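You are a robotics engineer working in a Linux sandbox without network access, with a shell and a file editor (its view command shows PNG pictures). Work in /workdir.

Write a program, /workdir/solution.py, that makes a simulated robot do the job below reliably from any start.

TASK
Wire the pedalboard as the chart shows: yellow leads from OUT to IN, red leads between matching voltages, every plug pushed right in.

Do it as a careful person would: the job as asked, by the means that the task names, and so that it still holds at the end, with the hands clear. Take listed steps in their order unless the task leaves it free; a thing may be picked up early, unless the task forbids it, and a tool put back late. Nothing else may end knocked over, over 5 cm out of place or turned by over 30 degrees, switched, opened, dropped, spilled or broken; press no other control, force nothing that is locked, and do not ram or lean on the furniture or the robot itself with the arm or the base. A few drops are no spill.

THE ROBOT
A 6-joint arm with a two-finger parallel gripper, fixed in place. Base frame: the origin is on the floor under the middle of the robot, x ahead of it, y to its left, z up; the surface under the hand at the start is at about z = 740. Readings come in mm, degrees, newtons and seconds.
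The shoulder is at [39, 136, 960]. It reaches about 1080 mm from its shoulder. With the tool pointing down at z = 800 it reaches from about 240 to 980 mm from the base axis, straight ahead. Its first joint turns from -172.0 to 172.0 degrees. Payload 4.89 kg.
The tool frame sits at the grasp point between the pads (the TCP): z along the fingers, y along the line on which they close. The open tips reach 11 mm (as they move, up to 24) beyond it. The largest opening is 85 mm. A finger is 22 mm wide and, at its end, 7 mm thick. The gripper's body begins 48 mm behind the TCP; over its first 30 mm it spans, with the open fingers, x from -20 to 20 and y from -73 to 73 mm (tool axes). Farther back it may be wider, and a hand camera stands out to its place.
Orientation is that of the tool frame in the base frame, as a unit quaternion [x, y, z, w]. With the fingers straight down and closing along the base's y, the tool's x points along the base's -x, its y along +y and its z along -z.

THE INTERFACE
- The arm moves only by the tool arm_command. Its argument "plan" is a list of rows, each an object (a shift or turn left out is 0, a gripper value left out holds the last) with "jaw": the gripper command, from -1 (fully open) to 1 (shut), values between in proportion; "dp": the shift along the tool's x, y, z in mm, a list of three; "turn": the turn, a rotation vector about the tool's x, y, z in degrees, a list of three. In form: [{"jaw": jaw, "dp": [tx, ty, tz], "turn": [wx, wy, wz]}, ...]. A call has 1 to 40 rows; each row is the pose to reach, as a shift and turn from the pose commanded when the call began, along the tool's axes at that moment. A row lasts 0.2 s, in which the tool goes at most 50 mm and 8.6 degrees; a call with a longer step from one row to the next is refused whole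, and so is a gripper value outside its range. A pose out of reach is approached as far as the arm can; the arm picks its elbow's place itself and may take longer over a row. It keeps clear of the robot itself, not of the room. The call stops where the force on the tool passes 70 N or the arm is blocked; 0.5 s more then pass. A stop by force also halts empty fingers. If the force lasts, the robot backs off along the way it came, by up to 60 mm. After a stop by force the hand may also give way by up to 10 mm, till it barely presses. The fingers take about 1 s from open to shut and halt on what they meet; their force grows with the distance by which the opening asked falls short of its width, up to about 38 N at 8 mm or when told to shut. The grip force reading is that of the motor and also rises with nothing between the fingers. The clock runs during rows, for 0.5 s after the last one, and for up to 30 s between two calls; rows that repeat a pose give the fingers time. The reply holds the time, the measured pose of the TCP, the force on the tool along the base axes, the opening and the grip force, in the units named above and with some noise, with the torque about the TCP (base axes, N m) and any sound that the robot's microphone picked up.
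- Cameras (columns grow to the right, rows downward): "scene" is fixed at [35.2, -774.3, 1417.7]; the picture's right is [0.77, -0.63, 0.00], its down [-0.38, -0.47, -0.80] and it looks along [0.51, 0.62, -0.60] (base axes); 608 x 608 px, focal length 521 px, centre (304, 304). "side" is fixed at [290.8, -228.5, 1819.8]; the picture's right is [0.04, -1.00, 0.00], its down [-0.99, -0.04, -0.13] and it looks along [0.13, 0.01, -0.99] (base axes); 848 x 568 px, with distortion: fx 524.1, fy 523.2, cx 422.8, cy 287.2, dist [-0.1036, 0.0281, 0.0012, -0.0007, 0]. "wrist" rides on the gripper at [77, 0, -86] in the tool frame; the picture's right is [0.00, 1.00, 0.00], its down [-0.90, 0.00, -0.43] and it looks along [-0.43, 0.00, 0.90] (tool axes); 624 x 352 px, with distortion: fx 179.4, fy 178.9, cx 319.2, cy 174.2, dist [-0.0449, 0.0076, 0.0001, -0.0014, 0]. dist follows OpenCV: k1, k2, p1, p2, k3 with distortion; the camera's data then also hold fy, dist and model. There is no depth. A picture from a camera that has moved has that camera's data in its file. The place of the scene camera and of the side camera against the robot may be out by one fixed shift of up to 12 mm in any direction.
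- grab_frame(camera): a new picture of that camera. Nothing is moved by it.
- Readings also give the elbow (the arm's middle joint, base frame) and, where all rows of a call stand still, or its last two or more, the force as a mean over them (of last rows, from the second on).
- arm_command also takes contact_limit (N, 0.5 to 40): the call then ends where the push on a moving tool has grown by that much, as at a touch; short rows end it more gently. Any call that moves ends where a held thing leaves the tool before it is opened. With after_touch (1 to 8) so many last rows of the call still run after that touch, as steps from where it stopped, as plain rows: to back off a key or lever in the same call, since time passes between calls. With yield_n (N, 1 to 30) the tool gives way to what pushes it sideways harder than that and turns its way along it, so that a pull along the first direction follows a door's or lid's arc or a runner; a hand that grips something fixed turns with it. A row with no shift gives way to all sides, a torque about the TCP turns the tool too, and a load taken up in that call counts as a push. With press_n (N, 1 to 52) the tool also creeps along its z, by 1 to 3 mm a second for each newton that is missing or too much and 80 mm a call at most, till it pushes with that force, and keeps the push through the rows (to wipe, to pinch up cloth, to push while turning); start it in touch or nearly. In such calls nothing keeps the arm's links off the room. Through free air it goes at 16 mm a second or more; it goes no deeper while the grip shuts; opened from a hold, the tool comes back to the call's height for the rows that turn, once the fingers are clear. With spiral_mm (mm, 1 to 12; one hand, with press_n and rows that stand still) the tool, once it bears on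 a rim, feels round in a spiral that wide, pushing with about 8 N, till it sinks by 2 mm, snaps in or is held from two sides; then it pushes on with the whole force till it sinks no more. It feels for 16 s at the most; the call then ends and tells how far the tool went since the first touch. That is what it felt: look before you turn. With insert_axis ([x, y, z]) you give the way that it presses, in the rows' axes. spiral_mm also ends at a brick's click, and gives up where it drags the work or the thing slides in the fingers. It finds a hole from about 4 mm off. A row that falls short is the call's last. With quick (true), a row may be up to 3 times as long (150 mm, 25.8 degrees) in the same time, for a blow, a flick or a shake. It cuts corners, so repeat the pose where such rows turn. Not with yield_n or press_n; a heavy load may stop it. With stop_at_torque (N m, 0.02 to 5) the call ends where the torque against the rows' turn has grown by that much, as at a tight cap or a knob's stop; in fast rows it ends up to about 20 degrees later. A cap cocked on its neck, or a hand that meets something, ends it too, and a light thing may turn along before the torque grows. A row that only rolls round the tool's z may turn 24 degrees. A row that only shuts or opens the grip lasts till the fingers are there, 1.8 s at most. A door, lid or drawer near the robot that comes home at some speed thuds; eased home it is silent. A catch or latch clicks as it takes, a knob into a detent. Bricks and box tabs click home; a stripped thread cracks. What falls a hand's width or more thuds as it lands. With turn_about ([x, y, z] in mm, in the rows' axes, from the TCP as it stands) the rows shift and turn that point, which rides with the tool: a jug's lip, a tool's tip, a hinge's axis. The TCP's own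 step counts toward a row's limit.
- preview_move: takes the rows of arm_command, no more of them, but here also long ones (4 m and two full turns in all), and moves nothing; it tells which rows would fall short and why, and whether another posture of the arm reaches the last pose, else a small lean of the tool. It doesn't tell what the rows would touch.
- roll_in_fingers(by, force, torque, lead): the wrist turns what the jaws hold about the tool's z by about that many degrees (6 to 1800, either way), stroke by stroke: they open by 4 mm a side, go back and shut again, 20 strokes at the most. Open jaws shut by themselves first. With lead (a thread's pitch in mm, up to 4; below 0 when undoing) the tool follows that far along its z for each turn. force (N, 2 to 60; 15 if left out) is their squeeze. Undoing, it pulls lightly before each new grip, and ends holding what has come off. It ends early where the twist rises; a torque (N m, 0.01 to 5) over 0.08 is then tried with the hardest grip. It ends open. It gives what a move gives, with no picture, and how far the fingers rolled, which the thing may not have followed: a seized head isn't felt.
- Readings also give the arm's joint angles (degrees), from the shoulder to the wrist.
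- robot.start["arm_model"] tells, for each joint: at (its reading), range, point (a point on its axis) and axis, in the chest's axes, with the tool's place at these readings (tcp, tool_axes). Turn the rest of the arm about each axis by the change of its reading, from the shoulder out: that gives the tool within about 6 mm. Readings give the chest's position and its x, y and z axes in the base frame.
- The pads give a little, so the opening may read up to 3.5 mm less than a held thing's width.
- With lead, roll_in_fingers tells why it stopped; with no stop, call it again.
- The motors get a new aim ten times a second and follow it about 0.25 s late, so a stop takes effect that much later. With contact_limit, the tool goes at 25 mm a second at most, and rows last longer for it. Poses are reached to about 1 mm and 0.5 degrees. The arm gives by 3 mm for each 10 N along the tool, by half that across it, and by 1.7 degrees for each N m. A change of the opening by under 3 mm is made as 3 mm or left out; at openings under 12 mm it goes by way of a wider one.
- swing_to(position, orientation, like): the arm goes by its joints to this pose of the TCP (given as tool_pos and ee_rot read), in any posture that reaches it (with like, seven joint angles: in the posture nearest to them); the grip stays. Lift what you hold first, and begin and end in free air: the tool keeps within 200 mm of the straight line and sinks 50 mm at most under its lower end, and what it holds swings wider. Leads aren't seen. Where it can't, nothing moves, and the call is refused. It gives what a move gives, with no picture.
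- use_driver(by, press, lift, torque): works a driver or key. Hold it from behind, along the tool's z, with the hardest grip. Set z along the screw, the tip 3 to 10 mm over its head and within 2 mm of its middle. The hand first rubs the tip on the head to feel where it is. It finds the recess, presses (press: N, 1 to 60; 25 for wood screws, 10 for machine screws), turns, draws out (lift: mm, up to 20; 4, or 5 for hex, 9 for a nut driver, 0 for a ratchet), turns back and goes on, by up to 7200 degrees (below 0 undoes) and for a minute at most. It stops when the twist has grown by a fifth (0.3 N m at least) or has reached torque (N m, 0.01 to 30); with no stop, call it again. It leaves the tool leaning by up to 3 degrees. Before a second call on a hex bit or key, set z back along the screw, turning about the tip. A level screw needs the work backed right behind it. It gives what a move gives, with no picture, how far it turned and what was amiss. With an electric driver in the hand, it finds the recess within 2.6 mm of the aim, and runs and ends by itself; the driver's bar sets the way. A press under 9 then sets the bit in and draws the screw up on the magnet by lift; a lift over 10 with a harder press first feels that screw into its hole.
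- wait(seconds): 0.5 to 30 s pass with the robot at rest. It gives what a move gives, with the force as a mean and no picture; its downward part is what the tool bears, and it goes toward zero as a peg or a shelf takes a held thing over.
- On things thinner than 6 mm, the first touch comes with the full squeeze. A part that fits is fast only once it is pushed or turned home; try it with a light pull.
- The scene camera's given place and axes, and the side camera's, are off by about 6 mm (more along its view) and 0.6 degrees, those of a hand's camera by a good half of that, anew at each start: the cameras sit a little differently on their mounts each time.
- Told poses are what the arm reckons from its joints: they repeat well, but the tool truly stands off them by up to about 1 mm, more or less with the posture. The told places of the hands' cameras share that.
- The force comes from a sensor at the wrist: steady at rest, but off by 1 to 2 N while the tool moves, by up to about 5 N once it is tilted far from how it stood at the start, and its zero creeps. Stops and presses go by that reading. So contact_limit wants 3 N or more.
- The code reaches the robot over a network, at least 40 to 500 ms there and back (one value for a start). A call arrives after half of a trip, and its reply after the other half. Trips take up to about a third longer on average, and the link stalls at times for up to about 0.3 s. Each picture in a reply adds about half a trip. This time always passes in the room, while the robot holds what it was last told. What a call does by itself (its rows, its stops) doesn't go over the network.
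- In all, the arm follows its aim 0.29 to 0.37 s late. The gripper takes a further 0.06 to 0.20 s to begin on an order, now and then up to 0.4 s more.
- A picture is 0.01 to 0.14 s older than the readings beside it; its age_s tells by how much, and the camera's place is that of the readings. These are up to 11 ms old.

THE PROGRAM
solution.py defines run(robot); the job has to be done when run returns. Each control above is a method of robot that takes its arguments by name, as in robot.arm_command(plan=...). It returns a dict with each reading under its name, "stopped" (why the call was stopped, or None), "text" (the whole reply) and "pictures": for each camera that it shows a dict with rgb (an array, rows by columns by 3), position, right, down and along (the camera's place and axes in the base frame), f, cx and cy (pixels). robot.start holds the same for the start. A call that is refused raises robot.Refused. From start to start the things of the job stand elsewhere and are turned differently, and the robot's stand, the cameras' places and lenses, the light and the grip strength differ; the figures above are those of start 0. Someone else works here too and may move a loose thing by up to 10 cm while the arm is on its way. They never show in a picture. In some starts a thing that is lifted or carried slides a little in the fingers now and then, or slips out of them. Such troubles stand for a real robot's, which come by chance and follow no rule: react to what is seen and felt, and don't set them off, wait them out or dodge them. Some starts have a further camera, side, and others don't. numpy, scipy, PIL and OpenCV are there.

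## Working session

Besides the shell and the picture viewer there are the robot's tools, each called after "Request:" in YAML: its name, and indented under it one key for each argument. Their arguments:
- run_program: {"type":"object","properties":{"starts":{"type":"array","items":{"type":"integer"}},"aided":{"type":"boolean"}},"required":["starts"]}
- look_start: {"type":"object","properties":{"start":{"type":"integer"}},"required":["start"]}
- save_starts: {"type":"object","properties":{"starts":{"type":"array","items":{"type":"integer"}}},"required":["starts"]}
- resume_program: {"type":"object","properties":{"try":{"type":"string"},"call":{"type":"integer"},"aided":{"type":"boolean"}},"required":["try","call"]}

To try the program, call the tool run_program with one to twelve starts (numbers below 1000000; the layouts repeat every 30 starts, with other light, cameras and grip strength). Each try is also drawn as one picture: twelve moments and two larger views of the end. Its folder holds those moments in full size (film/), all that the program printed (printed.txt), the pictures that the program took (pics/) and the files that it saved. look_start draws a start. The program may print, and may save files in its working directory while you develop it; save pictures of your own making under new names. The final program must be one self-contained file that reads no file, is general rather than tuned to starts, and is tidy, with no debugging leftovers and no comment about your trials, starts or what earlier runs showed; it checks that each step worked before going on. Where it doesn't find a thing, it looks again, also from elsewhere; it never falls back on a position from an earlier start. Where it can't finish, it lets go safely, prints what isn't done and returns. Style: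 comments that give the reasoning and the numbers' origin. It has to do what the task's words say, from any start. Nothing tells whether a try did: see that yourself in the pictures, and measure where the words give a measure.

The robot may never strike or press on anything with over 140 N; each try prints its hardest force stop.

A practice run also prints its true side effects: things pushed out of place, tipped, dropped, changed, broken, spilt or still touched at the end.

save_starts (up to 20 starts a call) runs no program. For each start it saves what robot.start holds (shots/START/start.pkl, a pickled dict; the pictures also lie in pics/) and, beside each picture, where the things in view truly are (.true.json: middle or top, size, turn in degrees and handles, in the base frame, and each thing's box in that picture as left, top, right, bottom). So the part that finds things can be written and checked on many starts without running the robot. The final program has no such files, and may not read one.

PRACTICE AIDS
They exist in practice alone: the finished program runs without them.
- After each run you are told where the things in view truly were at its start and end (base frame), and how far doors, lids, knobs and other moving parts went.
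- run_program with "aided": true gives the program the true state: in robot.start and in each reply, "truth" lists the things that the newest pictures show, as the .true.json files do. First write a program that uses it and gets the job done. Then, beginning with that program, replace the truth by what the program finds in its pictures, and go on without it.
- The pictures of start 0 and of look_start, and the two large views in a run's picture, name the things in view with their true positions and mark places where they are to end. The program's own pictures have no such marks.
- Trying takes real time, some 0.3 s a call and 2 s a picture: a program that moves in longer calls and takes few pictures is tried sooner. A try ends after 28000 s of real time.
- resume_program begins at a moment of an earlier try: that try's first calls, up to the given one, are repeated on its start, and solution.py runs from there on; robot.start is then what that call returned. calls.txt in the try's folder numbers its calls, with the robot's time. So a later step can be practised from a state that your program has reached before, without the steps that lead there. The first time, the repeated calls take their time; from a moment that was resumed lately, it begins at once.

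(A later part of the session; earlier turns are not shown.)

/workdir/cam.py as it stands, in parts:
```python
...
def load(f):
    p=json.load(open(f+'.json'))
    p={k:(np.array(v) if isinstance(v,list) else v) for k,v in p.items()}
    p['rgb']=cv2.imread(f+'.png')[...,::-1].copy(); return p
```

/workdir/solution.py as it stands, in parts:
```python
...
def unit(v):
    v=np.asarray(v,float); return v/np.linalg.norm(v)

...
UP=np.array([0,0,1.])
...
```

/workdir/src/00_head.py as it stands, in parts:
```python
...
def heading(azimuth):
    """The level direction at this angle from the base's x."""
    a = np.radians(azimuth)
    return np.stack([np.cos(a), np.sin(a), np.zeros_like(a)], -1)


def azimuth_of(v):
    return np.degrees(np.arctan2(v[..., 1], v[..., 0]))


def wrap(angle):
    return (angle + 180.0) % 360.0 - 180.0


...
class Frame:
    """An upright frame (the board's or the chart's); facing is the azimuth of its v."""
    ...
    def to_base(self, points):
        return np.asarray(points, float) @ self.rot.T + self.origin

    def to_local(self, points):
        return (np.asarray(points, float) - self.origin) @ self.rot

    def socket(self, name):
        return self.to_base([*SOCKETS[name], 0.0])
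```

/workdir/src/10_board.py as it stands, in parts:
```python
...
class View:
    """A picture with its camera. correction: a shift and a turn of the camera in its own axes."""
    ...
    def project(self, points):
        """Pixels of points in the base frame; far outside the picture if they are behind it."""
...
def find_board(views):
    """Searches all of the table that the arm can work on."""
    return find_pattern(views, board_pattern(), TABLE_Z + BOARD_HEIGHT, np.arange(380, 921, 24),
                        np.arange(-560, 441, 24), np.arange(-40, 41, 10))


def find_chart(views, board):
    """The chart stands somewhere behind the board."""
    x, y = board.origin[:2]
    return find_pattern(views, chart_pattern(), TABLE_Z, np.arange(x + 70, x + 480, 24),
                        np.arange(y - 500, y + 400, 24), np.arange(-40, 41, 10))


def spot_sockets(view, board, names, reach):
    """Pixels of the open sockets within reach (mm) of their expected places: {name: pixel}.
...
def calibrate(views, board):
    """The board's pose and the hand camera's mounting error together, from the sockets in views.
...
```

```bash
cd /workdir/src; cat > 30_model.py <<'E'
# ---------------------------------------------------------------------------------------------
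# The arm and the room as shapes, to plan with. Poses are (position, rotation matrix), also stacked.
# ---------------------------------------------------------------------------------------------
# Link lengths, from the joint axes in robot.start['arm_model'].
SHOULDER = np.array([60.0, 0.0, 960.0])
UPPER_ARM, FOREARM, FOREARM_SIDE, WRIST_SIDE, WRIST_LINK, HAND = 425.0, 392.0, 7.0, 134.0, 100.0, 242.0

TIP = 24.0                      # the nearly shut fingers reach this far past the TCP
PAD = 11.0                      # half of a finger's width
OPEN = 85.0
CAMERA = np.array([77.0, 0.0, -86.0])
TOOL_DOWN = np.diag([1.0, -1.0, -1.0])


def hand_rotation(azimuth, pitch, tilt=0.0):
    """The camera on the side azimuth; the fingers swung from straight down toward it by pitch."""
    angles = np.stack(np.broadcast_arrays(azimuth, tilt, -np.asarray(pitch, float)), -1)
    return Rotation.from_euler('ZXY', angles, degrees=True).as_matrix() @ TOOL_DOWN


class Posture:
    """The arm's elbow-up posture for tool poses, and whether it can take them with room to spare."""

    def __init__(self, position, rot):
        z = rot[..., 2]
        self.wrist = position - HAND * z
        reach = self.wrist - SHOULDER
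        radius = np.maximum(np.hypot(reach[..., 0], reach[..., 1]), WRIST_SIDE + 1)
        self.pan = azimuth_of(reach) - np.degrees(np.arcsin(WRIST_SIDE / radius))
        out, side = heading(self.pan), heading(self.pan + 90.0)
        link = unit(np.cross(z, side))
        self.roll = np.degrees(np.arctan2(np.sum(np.cross(-link, rot[..., 0]) * z, -1),
                                          np.sum(-link * rot[..., 0], -1)))
        self.knuckle = self.wrist - WRIST_LINK * link
        self.forearm_end = self.knuckle - (WRIST_SIDE - FOREARM_SIDE) * side
        ahead, above = np.sum((self.knuckle - SHOULDER) * out, -1), self.knuckle[..., 2] - SHOULDER[2]
        self.span = span = np.hypot(ahead, above)
        cosine = (UPPER_ARM ** 2 + span ** 2 - FOREARM ** 2) / (2 * UPPER_ARM * span)
        rise = np.arctan2(above, ahead) + np.arccos(np.clip(cosine, -1, 1))
        self.elbow = (SHOULDER + FOREARM_SIDE * side
                      + UPPER_ARM * (np.cos(rise)[..., None] * out + np.sin(rise)[..., None] * UP))
        # Folded tighter than 185 mm the wrist meets the shoulder; 817 mm is the stretched arm.
        self.possible = ((span > 185) & (span < 800) & (ahead > 120) & (np.abs(self.roll) < 171)
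                         & (np.abs(np.sum(z * side, -1)) < 0.94))

    def balls(self):
        """Centres and radii of balls round the wrist's housings and the forearm."""
        forearm = self.elbow - self.forearm_end
        centres = [self.knuckle, (self.knuckle + self.forearm_end) / 2, (self.knuckle + self.wrist) / 2]
        centres += [self.forearm_end + share * forearm for share in (0.0, 0.2, 0.45)]
        return np.stack(centres, -2), np.array([62.0, 48.0, 48.0, 62.0, 45.0, 45.0])


def hand_balls(opening):
    """Balls (x, y, z, radius) that make up the hand in the tool frame; the first 24 are the pads."""
    tip = TIP - 13.0 * (max(opening - 10.0, 0.0) / 75.0) ** 2       # the fingers move on an arc
    gap = opening / 2
    balls = [(x, s * (gap + 3.5), tip - back, 3.5)
             for s in (-1, 1) for x in (-7.5, 0, 7.5) for back in (3.5, 11, 19, 27)]
    for s in (-1, 1):
        for x in (-1, 1):
            balls += [(5 * x, s * (gap + 8), tip - 38, 8), (6 * x, s * (gap + 14), tip - 52, 13),
                      (7 * x, s * (0.3 * opening + 32), -45, 13),
                      (5 * x, s * (0.12 * opening + 47), -66, 15)]
        balls += [(0, 22 * s, -66, 20), (-47, 7 * s, -103, 19), (-47, 7 * s, -122, 19)]   # palm, box
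    balls += [(0, 0, z, 40) for z in (-105, -130, -160, -195)] + [(0, 0, -242, 50), (0, 0, -265, 48)]
    balls += [(82, 0, -97, 21), (64, 0, -117, 12), (48, 0, -134, 12)]                 # camera, stalk
    return np.array(balls, float)


def segment_distance(points, start, end):
    along = end - start
    share = np.clip((points - start) @ along / (along @ along + 1e-9), 0, 1)
    return np.linalg.norm(points - start - share[..., None] * along, axis=-1)


def box_distance(points, middle, half):
    out = np.abs(points - middle) - half
    return np.linalg.norm(np.maximum(out, 0), axis=-1) + np.minimum(out.max(-1), 0)


class Room:
    """What the arm has to keep clear of."""

    def __init__(self, board, chart):
        self.board, self.chart = board, chart
        self.seated = {}        # socket name: the kind of plug that is home in it

    def board_distance(self, points):
        local = self.board.to_local(points)
        distance = box_distance(local, (0, -3, PLATE_HEIGHT - BOARD_HEIGHT - 10), (214, 107, 10))
        distance = np.minimum(distance, box_distance(local, (0, 68, -30), (130, 25, 30)))
        # The pedals are alike and symmetric, so fold them all onto one half of one.
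        local[..., 0] = np.abs(np.abs(np.abs(local[..., 0]) - 106.0) - 53.0)
        distance = np.minimum(distance, box_distance(local, (0, -42.5, -30), (44, 58, 30)))
        distance = np.minimum(distance, box_distance(local, (16, -49, 5), (3, 3, 5)) - 5.5)    # knob
        return np.minimum(distance, box_distance(local, (0, -90, 7), (1, 1, 7)) - 7.5)   # footswitch

    def chart_distance(self, points):
        """To the wedge that the chart fills, and to the wall, which is no nearer than its foot."""
        u, v, z = np.moveaxis(self.chart.to_local(points), -1, 0)
        lean = np.radians(CHART_LEAN)
        out = np.stack([np.abs(u) - CHART_HALF_WIDTH, z * np.sin(lean) - v * np.cos(lean),
                        z - CHART_LENGTH * np.cos(lean)], -1)
        wedge = np.linalg.norm(np.maximum(out, 0), axis=-1) + np.minimum(out.max(-1), 0)
        foot = self.chart.to_base([[s * CHART_HALF_WIDTH, 185.0, 0] for s in (-1, 1)])
        return np.minimum(wedge - 8.0, foot[:, 0].max() - points[..., 0])     # 8: its pose's error

    def distance(self, points, loose=(), skip=None):
        """To the nearest hard thing above the table, with the loose plugs given."""
        distance = np.minimum(self.board_distance(points), self.chart_distance(points))
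        for name, kind in self.seated.items():
            if name != skip:
                foot = self.board.socket(name)
                distance = np.minimum(distance, segment_distance(
                    points, foot, foot + (kind.barrel + 3) * UP) - kind.radius)
        for plug in loose:
            distance = np.minimum(distance, segment_distance(points, plug.tip, plug.tail) - plug.kind.radius)
        return distance

    def arch_distance(self, points):
        """To the stiff yellow cords, which stand as arches over their sockets. They give way."""
        distance = np.full(points.shape[:-1], 999.0)
        local = self.board.to_local(points)
        for left, right in PATCHES:
            if left in self.seated and right in self.seated:
                middle = (SOCKETS[left][0] + SOCKETS[right][0]) / 2
                distance = np.minimum(distance, box_distance(local, (middle, 0, 80), (26, 6, 45)))
        return distance

    def clearance(self, position, rot, opening, loose=(), skip=None):
        """For each pose: how far the pads, and how far the rest of the arm, keep off; and whether
        the arm can take it. The pads may come down to the table, so they aren't held against it."""
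        balls = hand_balls(opening)
        posture = Posture(position, rot)
        arm_centres, arm_radii = posture.balls()
        centres = position[..., None, :] + balls[:, :3] @ np.swapaxes(rot, -1, -2)
        centres = np.concatenate([centres, arm_centres], -2)
        radii = np.concatenate([balls[:, 3], arm_radii])
        gaps = self.distance(centres, loose, skip) - radii
        over_table = centres[..., 2] - TABLE_Z - radii
        pads = np.minimum(gaps[..., :24], np.where(over_table[..., :24] > 0, 99.0, -1.0)).min(-1)
        rest = np.minimum(gaps, over_table)[..., 24:].min(-1)
        return pads, rest, posture.possible

    def arch_clearance(self, position, rot, opening):
        balls = hand_balls(opening)
        centres = position[..., None, :] + balls[:, :3] @ np.swapaxes(rot, -1, -2)
        return (self.arch_distance(centres) - balls[:, 3]).min(-1)


def hand_angles(position, rot):
    """hand_rotation's angles, the azimuth in the turn that the last joint's stops allow."""
    azimuth, tilt, pitch = Rotation.from_matrix(rot @ TOOL_DOWN).as_euler('ZXY', degrees=True)
    posture = Posture(position, rot)
    natural = posture.pan + 180.0 - posture.roll
    return np.array([natural + wrap(azimuth - natural), -pitch, tilt])


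def interpolate(poses, step=45.0, turn=8.0):
    """Poses along straight legs through those given (the first left out), each a row's worth."""
    positions, rots = [], []
    for (p0, r0), (p1, r1) in zip(poses, poses[1:]):
        a0, a1 = hand_angles(p0, r0), hand_angles(p1, r1)
        count = int(np.ceil(max(np.linalg.norm(p1 - p0) / step, np.linalg.norm(a1 - a0) / turn, 0.1)))
        while True:
            shares = np.arange(count + 1)[:, None] / count
            leg = hand_rotation(*(a0 + shares * (a1 - a0)).T)
            turns = Rotation.from_matrix(np.swapaxes(leg[:-1], 1, 2) @ leg[1:]).magnitude()
            if np.degrees(turns.max()) <= turn + 0.2:
                break
            count += 1
        positions.append((p0 + shares * (p1 - p0))[1:])
        rots.append(leg[1:])
    return np.concatenate(positions), np.concatenate(rots)


def viewpoint(target, distance, azimuth, pitch, tilt=0.0):
    """The pose from which the hand camera sees the target a little clear of the fingertips."""
    rot = hand_rotation(azimuth, pitch, tilt)
    sight = np.array([-np.sin(np.radians(12.0)), 0.0, np.cos(np.radians(12.0))])
    return target - rot @ (CAMERA + distance * sight), rot


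E
cat > 40_arm.py <<'E'
# ---------------------------------------------------------------------------------------------
# The robot.
# ---------------------------------------------------------------------------------------------
class Setback(Exception):
    """A step didn't work; whoever catches this looks again and makes a new plan."""


class Arm:
    """Absolute poses on top of the robot's relative rows. pose is the one last commanded."""

    def __init__(self, robot):
        self.robot = robot
        self.reading = robot.start
        self.pose = self.measured
        self.opening = OPEN
        self.correction = np.zeros(6)

    @property
    def measured(self):
        return (np.array(self.reading['tool_pos'], float),
                Rotation.from_quat(self.reading['ee_rot']).as_matrix())

    @property
    def force(self):
        return np.array(self.reading.get('mean force', self.reading['ft_force']), float)

    @property
    def width(self):
        return self.reading['gripper_width']

    def rows(self, positions, rots):
        position, rot = self.pose
        turns = Rotation.from_matrix(rot.T @ rots).as_rotvec(degrees=True)
        return [{'dp': shift.tolist(), 'turn': turn.tolist(), 'jaw': 1.0 - 2.0 * self.opening / OPEN}
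                for shift, turn in zip((positions - position) @ rot, turns)]

    def command(self, positions, rots, **options):
        """One call. True if it ran through all of its rows."""
        self.reading = self.robot.arm_command(plan=self.rows(positions, rots), **options)
        trace(self, len(positions), options)  # DEV
        whole = not self.reading['stopped'] and 'out of reach' not in self.reading['text']
        self.pose = (positions[-1], rots[-1]) if whole and 'press_n' not in options else self.measured
        return whole

    def move(self, *poses, step=45.0, turn=8.0, settle=0, **options):
        """Straight legs through the poses. True if the arm got there without a stop."""
        positions, rots = interpolate([self.pose, *poses], step, turn)
        order = np.concatenate([np.arange(len(positions)), np.full(settle, len(positions) - 1)])
        while len(order):
            # A call takes 40 rows, and a row's turn is ambiguous from half a turn on.
            turned = Rotation.from_matrix(self.pose[1].T @ rots[order[:40]]).magnitude() > np.radians(170)
            count = np.argmax(turned) if turned.any() else 40
            if not self.command(positions[order[:count]], rots[order[:count]], **options):
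                return False
            order = order[count:]
        return True

    def shift(self, by, **options):
        return self.move((self.pose[0] + by, self.pose[1]), **options)

    def grip(self, opening):
        self.opening = opening
        self.shift(np.zeros(3), settle=1)

    def look(self, camera='wrist'):
        picture = self.robot.grab_frame(camera=camera)['pictures'][camera]
        view = View(picture, True, self.correction) if camera == 'wrist' else View(picture, False)
        keep(self, picture, camera)  # DEV
        return view


E
cat > dev.py <<'E'
import pickle as _pk, time as _tm
_KEPT=[0]; _T=[_tm.time(),_tm.process_time()]
_LOG=[None]
def log(*a):
    if _LOG[0] is None: _LOG[0]=open('log.txt','a',buffering=1)
    print(*a,file=_LOG[0])
_STD=('time','tool_pos','ee_rot','ft_force','torque','gripper_width','gripper_force','joint angles','elbow','chest position','chest axes',"joints allow a turn about the tool's z of",'mean force')
def trace(arm,n,options):
    L=arm.reading; extra=[l[:150] for l in L['text'].split('\n') if l.split(':')[0] not in _STD]
    o={k:(np.round(v,2).tolist() if not isinstance(v,bool) else v) for k,v in options.items() if k!='insert_axis'}
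    now=[_tm.time(),_tm.process_time()]
    log('   t%.0f (%.1f/%.1f) %dr'%(L['time'],now[0]-_T[0],now[1]-_T[1],n),o or '','p',L['tool_pos'],'F',arm.force.round(1).tolist(),'w',L['gripper_width'],extra or '')
    _T[:]=now
def keep(arm,picture,camera):
    _KEPT[0]+=1
    d={k:v for k,v in picture.items() if k!='rgb'}
    d['jpg']=cv2.imencode('.png',picture['rgb'])[1]
    d.update(camera=camera,correction=arm.correction,tool=arm.measured,width=arm.width,time=arm.reading['time'])
    _pk.dump(d,open('k%03d.pkl'%_KEPT[0],'wb')); log('   k%03d'%_KEPT[0],camera)

E
cd ..; cat > build.sh <<'E'
#!/bin/bash
# build.sh [driver]  : dev build ; build.sh final : without DEV lines
cd /workdir
if [ "$1" = final ]; then cat src/[0-9]*.py | grep -v '# DEV$' > solution.py
else cat src/[0-9]*.py src/dev.py $1 > solution.py; fi
python3 -m py_compile solution.py
E
chmod +x build.sh
cat > dl.py <<'E'
import glob,pickle,sys
exec(''.join(open(f).read() for f in sorted(glob.glob('/workdir/src/[0-9]*.py'))))
def log(*a): print(*a)
def rundir(n): return glob.glob('/workdir/runs/%03d_*'%int(n))[0]
def kept(n,k,corr=None):
    d=pickle.load(open(rundir(n)+'/k%03d.pkl'%k,'rb')); d['rgb']=cv2.imdecode(d['jpg'],1)
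    w=d['camera']=='wrist'
    v=View(d,w,(d['correction'] if corr is None else corr) if w else np.zeros(6)); v.d=d; return v
def save(ims,cols,name='a',sc=1):
    ims=[cv2.resize(np.clip(i,0,255).astype(np.uint8),None,fx=sc,fy=sc,interpolation=cv2.INTER_CUBIC if sc>=1 else cv2.INTER_AREA) for i in ims]
    while len(ims)%cols: ims.append(ims[0]*0)
    out=np.vstack([np.hstack(ims[i:i+cols]) for i in range(0,len(ims),cols)])
    cv2.imwrite(f'/workdir/v/{name}.jpg',out[...,::-1] if out.ndim==3 else out,[1,90]); print(out.shape)
E
cat > d_survey.py <<'E'
def run(robot):
    arm=Arm(robot)
    V=[View(p,c=='wrist') for c,p in robot.start['pictures'].items()]
    board,q=find_board(V); chart,_=find_chart(V,board); room=Room(board,chart)
    f=board.facing
    def go(pose):
        P,R=interpolate([arm.pose,pose]); a,b,ok=room.clearance(P,R,85); log('clear',a.min().round(),b.min().round(),ok.all())
        arm.move(pose,settle=1); 
        po=Posture(*arm.measured); log(po.pan.round(1),po.roll.round(1),po.elbow.round(),arm.reading['joint angles'],arm.reading['elbow'])
        return arm.look()
    views=[]
    for (u,v),d,az,p in [((0,20),230,180,10),((70,10),190,115,25),((0,10),175,180,-25),((-70,10),190,245,25)]:
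        views.append(go(viewpoint(board.to_base([u,v,0]),d,f+az,p)))
    board,arm.correction,n,e=calibrate(views,board)
    print(board.origin.round(1),round(board.facing,2),arm.correction.round(2),n,e.round(2))
    _pk.dump((board.origin,board.facing,arm.correction,chart.origin,chart.facing),open('cal.pkl','wb'))
    for (u,v),az in [((-350,-60),250),((-350,130),250),((330,60),110),((330,-80),110)]:
        go(viewpoint(board.to_base([u,v,-60]),240,f+az,12))
    arm.look('scene')
E
./build.sh d_survey.py
```

```text
(no output)
```

Request:
run_program:
  starts: [0,5,16,26]

```text
start 0: the program ran to its end; ended at 28 s after 17 calls; force stops 0; side effects: none; picture: runs/007_start0/film.png
truly, at the start (base frame, mm): yellow patch lead middle [476.0, -523.0, 744.0]; yellow patch plug middle [455.0, -442.0, 747.0], turned 20.0 degrees; yellow patch plug middle [497.0, -442.0, 747.0], turned 163.0 degrees; yellow patch lead middle [595.0, -546.0, 744.0]; yellow patch plug middle [546.0, -479.0, 747.0], turned 41.0 degrees; yellow patch plug middle [585.0, -463.0, 747.0], turned -176.0 degrees; yellow patch lead middle [654.0, -468.0, 744.0]; yellow patch plug middle [663.0, -386.0, 747.0], turned -1.0 degrees; yellow patch plug middle [702.0, -401.0, 747.0], turned 142.0 degrees; red power lead middle [350.0, 242.0, 742.0]; red power plug middle [368.0, 147.0, 746.0], turned -160.0 degrees; red power plug middle [406.0, 164.0, 746.0], turned -159.0 degrees; red power lead middle [429.0, 192.0, 742.0]; red power plug middle [431.0, 95.0, 746.0], turned 20.0 degrees; red power plug middle [471.0, 107.0, 746.0], turned -169.0 degrees; red power lead middle [601.0, 236.0, 742.0]
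truly, at the end (base frame, mm): yellow patch lead middle [476.0, -523.0, 744.0]; yellow patch plug middle [455.0, -442.0, 747.0], turned 20.0 degrees; yellow patch plug middle [497.0, -442.0, 747.0], turned 163.0 degrees; yellow patch lead middle [595.0, -546.0, 744.0]; yellow patch plug middle [546.0, -479.0, 747.0], turned 41.0 degrees; yellow patch plug middle [585.0, -463.0, 747.0], turned -176.0 degrees; yellow patch lead middle [654.0, -468.0, 744.0]; yellow patch plug middle [663.0, -386.0, 747.0], turned -1.0 degrees; yellow patch plug middle [702.0, -401.0, 747.0], turned 142.0 degrees; red power lead middle [350.0, 242.0, 742.0]; red power plug middle [368.0, 147.0, 746.0], turned -160.0 degrees; red power plug middle [406.0, 164.0, 746.0], turned -159.0 degrees; red power lead middle [429.0, 192.0, 742.0]; red power plug middle [431.0, 95.0, 746.0], turned 20.0 degrees; red power plug middle [471.0, 107.0, 746.0], turned -169.0 degrees; red power lead middle [601.0, 236.0, 742.0]
[ 519.2 -167.7  805.3] -0.21 [ 0.3   0.72 -5.73  0.03 -0.06 -0.03] 47 0.14

start 5: the program ran to its end; ended at 29 s after 17 calls; force stops 0; side effects: none; picture: runs/007_start5/film.png
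truly, at the start (base frame, mm): yellow patch lead middle [620.0, -406.0, 744.0]; yellow patch plug middle [576.0, -335.0, 747.0], turned 37.0 degrees; yellow patch plug middle [616.0, -323.0, 747.0], turned -180.0 degrees; yellow patch lead middle [674.0, -384.0, 744.0]; yellow patch plug middle [665.0, -302.0, 747.0], turned 11.0 degrees; yellow patch plug middle [707.0, -308.0, 747.0], turned 154.0 degrees; yellow patch lead middle [803.0, -422.0, 744.0]; yellow patch plug middle [766.0, -347.0, 747.0], turned 31.0 degrees; yellow patch plug middle [808.0, -339.0, 747.0], turned 174.0 degrees; red power lead middle [584.0, 359.0, 742.0]; red power plug middle [551.0, 268.0, 746.0], turned 5.0 degrees; red power plug middle [593.0, 263.0, 746.0], turned 159.0 degrees; red power lead middle [650.0, 381.0, 742.0]; red power plug middle [635.0, 286.0, 746.0], turned 15.0 degrees; red power plug middle [677.0, 288.0, 746.0], turned 170.0 degrees; red power lead middle [878.0, 286.0, 744.0]
truly, at the end (base frame, mm): yellow patch lead middle [620.0, -406.0, 744.0]; yellow patch plug middle [576.0, -335.0, 747.0], turned 37.0 degrees; yellow patch plug middle [616.0, -323.0, 747.0], turned -180.0 degrees; yellow patch lead middle [674.0, -384.0, 744.0]; yellow patch plug middle [665.0, -302.0, 747.0], turned 11.0 degrees; yellow patch plug middle [707.0, -308.0, 747.0], turned 154.0 degrees; yellow patch lead middle [803.0, -422.0, 744.0]; yellow patch plug middle [766.0, -347.0, 747.0], turned 31.0 degrees; yellow patch plug middle [808.0, -339.0, 747.0], turned 174.0 degrees; red power lead middle [584.0, 359.0, 742.0]; red power plug middle [551.0, 268.0, 746.0], turned 5.0 degrees; red power plug middle [593.0, 263.0, 746.0], turned 159.0 degrees; red power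 lead middle [650.0, 381.0, 742.0]; red power plug middle [635.0, 286.0, 746.0], turned 15.0 degrees; red power plug middle [677.0, 288.0, 746.0], turned 170.0 degrees; red power lead middle [878.0, 286.0, 744.0]
[663.7  -6.7 805.3] -7.66 [-0.1   5.55  1.83  0.55  0.13 -0.31] 44 0.1

start 16: the program ran to its end; ended at 27 s after 17 calls; force stops 0; side effects: none; picture: runs/007_start16/film.png
truly, at the start (base frame, mm): yellow patch lead middle [604.0, -448.0, 744.0]; yellow patch plug middle [553.0, -383.0, 747.0], turned 43.0 degrees; yellow patch plug middle [592.0, -366.0, 747.0], turned -174.0 degrees; yellow patch lead middle [711.0, -460.0, 744.0]; yellow patch plug middle [679.0, -383.0, 747.0], turned 29.0 degrees; yellow patch plug middle [720.0, -377.0, 747.0], turned 172.0 degrees; yellow patch lead middle [833.0, -449.0, 744.0]; yellow patch plug middle [776.0, -389.0, 747.0], turned 49.0 degrees; yellow patch plug middle [813.0, -368.0, 747.0], turned -168.0 degrees; red power lead middle [649.0, 385.0, 742.0]; red power plug middle [646.0, 288.0, 746.0], turned 17.0 degrees; red power plug middle [688.0, 297.0, 746.0], turned 175.0 degrees; red power lead middle [657.0, 301.0, 743.0]; red power plug middle [635.0, 210.0, 746.0], turned 1.0 degrees; red power plug middle [676.0, 205.0, 746.0], turned 168.0 degrees; red power lead middle [803.0, 220.0, 742.0]
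truly, at the end (base frame, mm): yellow patch lead middle [604.0, -448.0, 744.0]; yellow patch plug middle [553.0, -383.0, 747.0], turned 43.0 degrees; yellow patch plug middle [592.0, -366.0, 747.0], turned -174.0 degrees; yellow patch lead middle [711.0, -460.0, 744.0]; yellow patch plug middle [679.0, -383.0, 747.0], turned 29.0 degrees; yellow patch plug middle [720.0, -377.0, 747.0], turned 172.0 degrees; yellow patch lead middle [833.0, -449.0, 744.0]; yellow patch plug middle [776.0, -389.0, 747.0], turned 49.0 degrees; yellow patch plug middle [813.0, -368.0, 747.0], turned -168.0 degrees; red power lead middle [649.0, 385.0, 742.0]; red power plug middle [646.0, 288.0, 746.0], turned 17.0 degrees; red power plug middle [688.0, 297.0, 746.0], turned 175.0 degrees; red power lead middle [657.0, 301.0, 743.0]; red power plug middle [635.0, 210.0, 746.0], turned 1.0 degrees; red power plug middle [676.0, 205.0, 746.0], turned 168.0 degrees; red power lead middle [803.0, 220.0, 742.0]
[666.8 -60.8 805.4] -4.0 [ 0.14  4.61 -4.14 -0.17 -0.13 -0.29] 46 0.11

start 26: the program ran to its end; ended at 27 s after 17 calls; force stops 0; side effects: none; picture: runs/007_start26/film.png
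truly, at the start (base frame, mm): yellow patch lead middle [696.0, -433.0, 744.0]; yellow patch plug middle [646.0, -368.0, 747.0], turned 43.0 degrees; yellow patch plug middle [684.0, -351.0, 747.0], turned -174.0 degrees; yellow patch lead middle [753.0, -420.0, 744.0]; yellow patch plug middle [732.0, -340.0, 747.0], turned 21.0 degrees; yellow patch plug middle [774.0, -340.0, 747.0], turned 163.0 degrees; yellow patch lead middle [820.0, -424.0, 744.0]; yellow patch plug middle [806.0, -343.0, 747.0], turned 15.0 degrees; yellow patch plug middle [848.0, -346.0, 747.0], turned 158.0 degrees; red power lead middle [581.0, 314.0, 742.0]; red power plug middle [574.0, 217.0, 746.0], turned 20.0 degrees; red power plug middle [615.0, 223.0, 746.0], turned 175.0 degrees; red power lead middle [729.0, 319.0, 742.0]; red power plug middle [682.0, 236.0, 746.0], turned 120.0 degrees; red power plug middle [720.0, 222.0, 746.0], turned -3.0 degrees; red power lead middle [817.0, 362.0, 742.0]
truly, at the end (base frame, mm): yellow patch lead middle [696.0, -433.0, 744.0]; yellow patch plug middle [646.0, -368.0, 747.0], turned 43.0 degrees; yellow patch plug middle [684.0, -351.0, 747.0], turned -174.0 degrees; yellow patch lead middle [753.0, -420.0, 744.0]; yellow patch plug middle [732.0, -340.0, 747.0], turned 21.0 degrees; yellow patch plug middle [774.0, -340.0, 747.0], turned 163.0 degrees; yellow patch lead middle [820.0, -424.0, 744.0]; yellow patch plug middle [806.0, -343.0, 747.0], turned 15.0 degrees; yellow patch plug middle [848.0, -346.0, 747.0], turned 158.0 degrees; red power lead middle [581.0, 314.0, 742.0]; red power plug middle [574.0, 217.0, 746.0], turned 20.0 degrees; red power plug middle [615.0, 223.0, 746.0], turned 175.0 degrees; red power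 lead middle [729.0, 319.0, 742.0]; red power plug middle [682.0, 236.0, 746.0], turned 120.0 degrees; red power plug middle [720.0, 222.0, 746.0], turned -3.0 degrees; red power lead middle [817.0, 362.0, 742.0]
[719.1 -56.4 806.2] 7.78 [ 0.35 -0.61 -0.43 -0.4  -0.34  0.31] 50 0.12
```

```bash
cd /workdir; ls runs; cut -c1-150 runs/007*/log.txt | head -20; grep clear runs/0{08,09,10}*/log.txt | cut -d: -f2 | tr '\n' ';'
```

```text
003_start0
004_start0
005_start0
006_start0
007_start0
007_start16
007_start26
007_start5
clear 99.0 150.0 True
   t4 (3.1/0.7) 11r  p [596.6, -159.1, 936.6] F [0.4, 1.0, 0.8] w 85.1 
-28.4 -27.1 [ 181.  -58. 1363.] [-28.4, 18.4, 0.0, 97.7, 107.2, 94.5, -27.2] [182.0, -58.0, 1362.9]
   k001 wrist
clear 61.0 86.0 True
   t7 (3.0/0.0) 10r  p [563.9, -297.0, 880.0] F [0.1, 1.6, 2.7] w 85.1 
-47.2 17.0 [ 215. -157. 1324.] [-47.2, 31.2, 0.0, 86.8, 94.1, 81.9, 17.1] [214.9, -157.1, 1323.9]
   k002 wrist
clear 63.0 89.0 True
   t10 (3.8/0.0) 12r  p [534.8, -157.3, 900.1] F [-1.0, 0.0, -1.5] w 85.1 
-42.1 -38.2 [  88.  -16. 1384.] [-42.0, 4.2, 0.0, 135.2, 158.9, 73.9, -38.2] [87.9, -16.0, 1384.0]
   k003 wrist
clear 61.0 86.0 True
   t14 (3.3/0.0) 12r  p [569.5, -18.8, 879.9] F [-0.1, -1.2, -0.1] w 85.1 
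-6.3 -68.1 [ 200.   -8. 1361.] [-6.3, 19.2, 0.0, 109.9, 120.1, 113.6, -68.2] [200.1, -8.0, 1361.0]
   k004 wrist
clear 59.0 88.0 True
   t17 (3.1/0.3) 7r  p [480.8, 236.6, 885.3] F [-0.2, -0.2, -0.5] w 85.1 
18.1 -50.2 [ 148.   36. 1374.] [18.1, 12.9, 0.0, 114.6, 120.0, 99.4, -50.2] [148.0, 35.8, 1374.1]
   k005 wristgrep: runs/008*/log.txt: No such file or directory
grep: runs/009*/log.txt: No such file or directory
grep: runs/010*/log.txt: No such file or directory
```

```bash
cd /workdir
for d in runs/007*; do stat -c '%n %y' $d/k001.pkl $d/k009.pkl; done | cut -c1-50
python3 - <<'E'
s=open('dl.py').read()
s=s.replace("def rundir(n): return glob.glob('/workdir/runs/%03d_*'%int(n))[0]","def rundir(n):\n    n=str(n).split('_'); return glob.glob('/workdir/runs/%03d_start%s'%(int(n[0]),n[1] if len(n)>1 else '*'))[0]")
open('dl.py','w').write(s)
E
cat > t2.py <<'E'
exec(open('dl.py').read())
D={}
ims=[]
for r in ['7_0','7_5','7_16','7_26']:
    o,f,c,_,_=pickle.load(open(rundir(r)+'/cal.pkl','rb')); b=Frame(o,f)
    V=[kept(r,k,c) for k in range(1,5)]
    S=[spot_sockets(v,b,SOCKETS,3) for v in V]
    for n in SOCKETS:
        obs=[(v,s[n]) for v,s in zip(V,S) if n in s]
        if len(obs)>=2:
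            x=least_squares(lambda p:np.concatenate([v.project(p)-q for v,q in obs]),b.socket(n)).x
            D.setdefault(n,[]).append(b.to_local(x)-[*SOCKETS[n],0])
    ims+=[kept(r,k).rgb[0:230,120:520] for k in (2,5,6,7)]
print({n:np.mean(d,0).round(1).tolist() for n,d in D.items()})
save(ims,4)
E
python3 t2.py
```

```text
runs/007_start0/k001.pkl 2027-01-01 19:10:11.14053
runs/007_start0/k009.pkl 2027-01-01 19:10:34.93520
runs/007_start16/k001.pkl 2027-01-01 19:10:07.9279
runs/007_start16/k009.pkl 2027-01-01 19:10:32.5154
runs/007_start26/k001.pkl 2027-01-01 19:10:11.6915
runs/007_start26/k009.pkl 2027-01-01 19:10:34.5352
runs/007_start5/k001.pkl 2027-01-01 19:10:10.19706
runs/007_start5/k009.pkl 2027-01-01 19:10:34.72448
{'ECHO OUT': [0.4, -0.2, 0.2], 'ECHO DC': [0.6, -0.2, 0.3], 'ECHO IN': [0.7, -0.2, 0.3], 'TREMOLO OUT': [-0.6, -0.0, -0.2], 'TREMOLO DC': [-0.1, 0.0, 0.1], 'TREMOLO IN': [0.0, 0.1, 0.1], 'DRIVE OUT': [-0.0, -0.1, 0.0], 'DRIVE DC': [0.1, -0.1, 0.1], 'DRIVE IN': [0.2, -0.0, 0.0], 'FUZZ OUT': [-0.5, -0.1, 0.0], 'FUZZ DC': [-0.5, -0.1, 0.2], '18V': [-0.2, 0.1, -0.1], '15V': [-0.0, 0.1, 0.0], '12V': [0.2, 0.1, 0.0], '9V': [0.4, 0.2, -0.1], 'FUZZ IN': [-0.3, -0.1, 0.1]}
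(920, 1600, 3)
```

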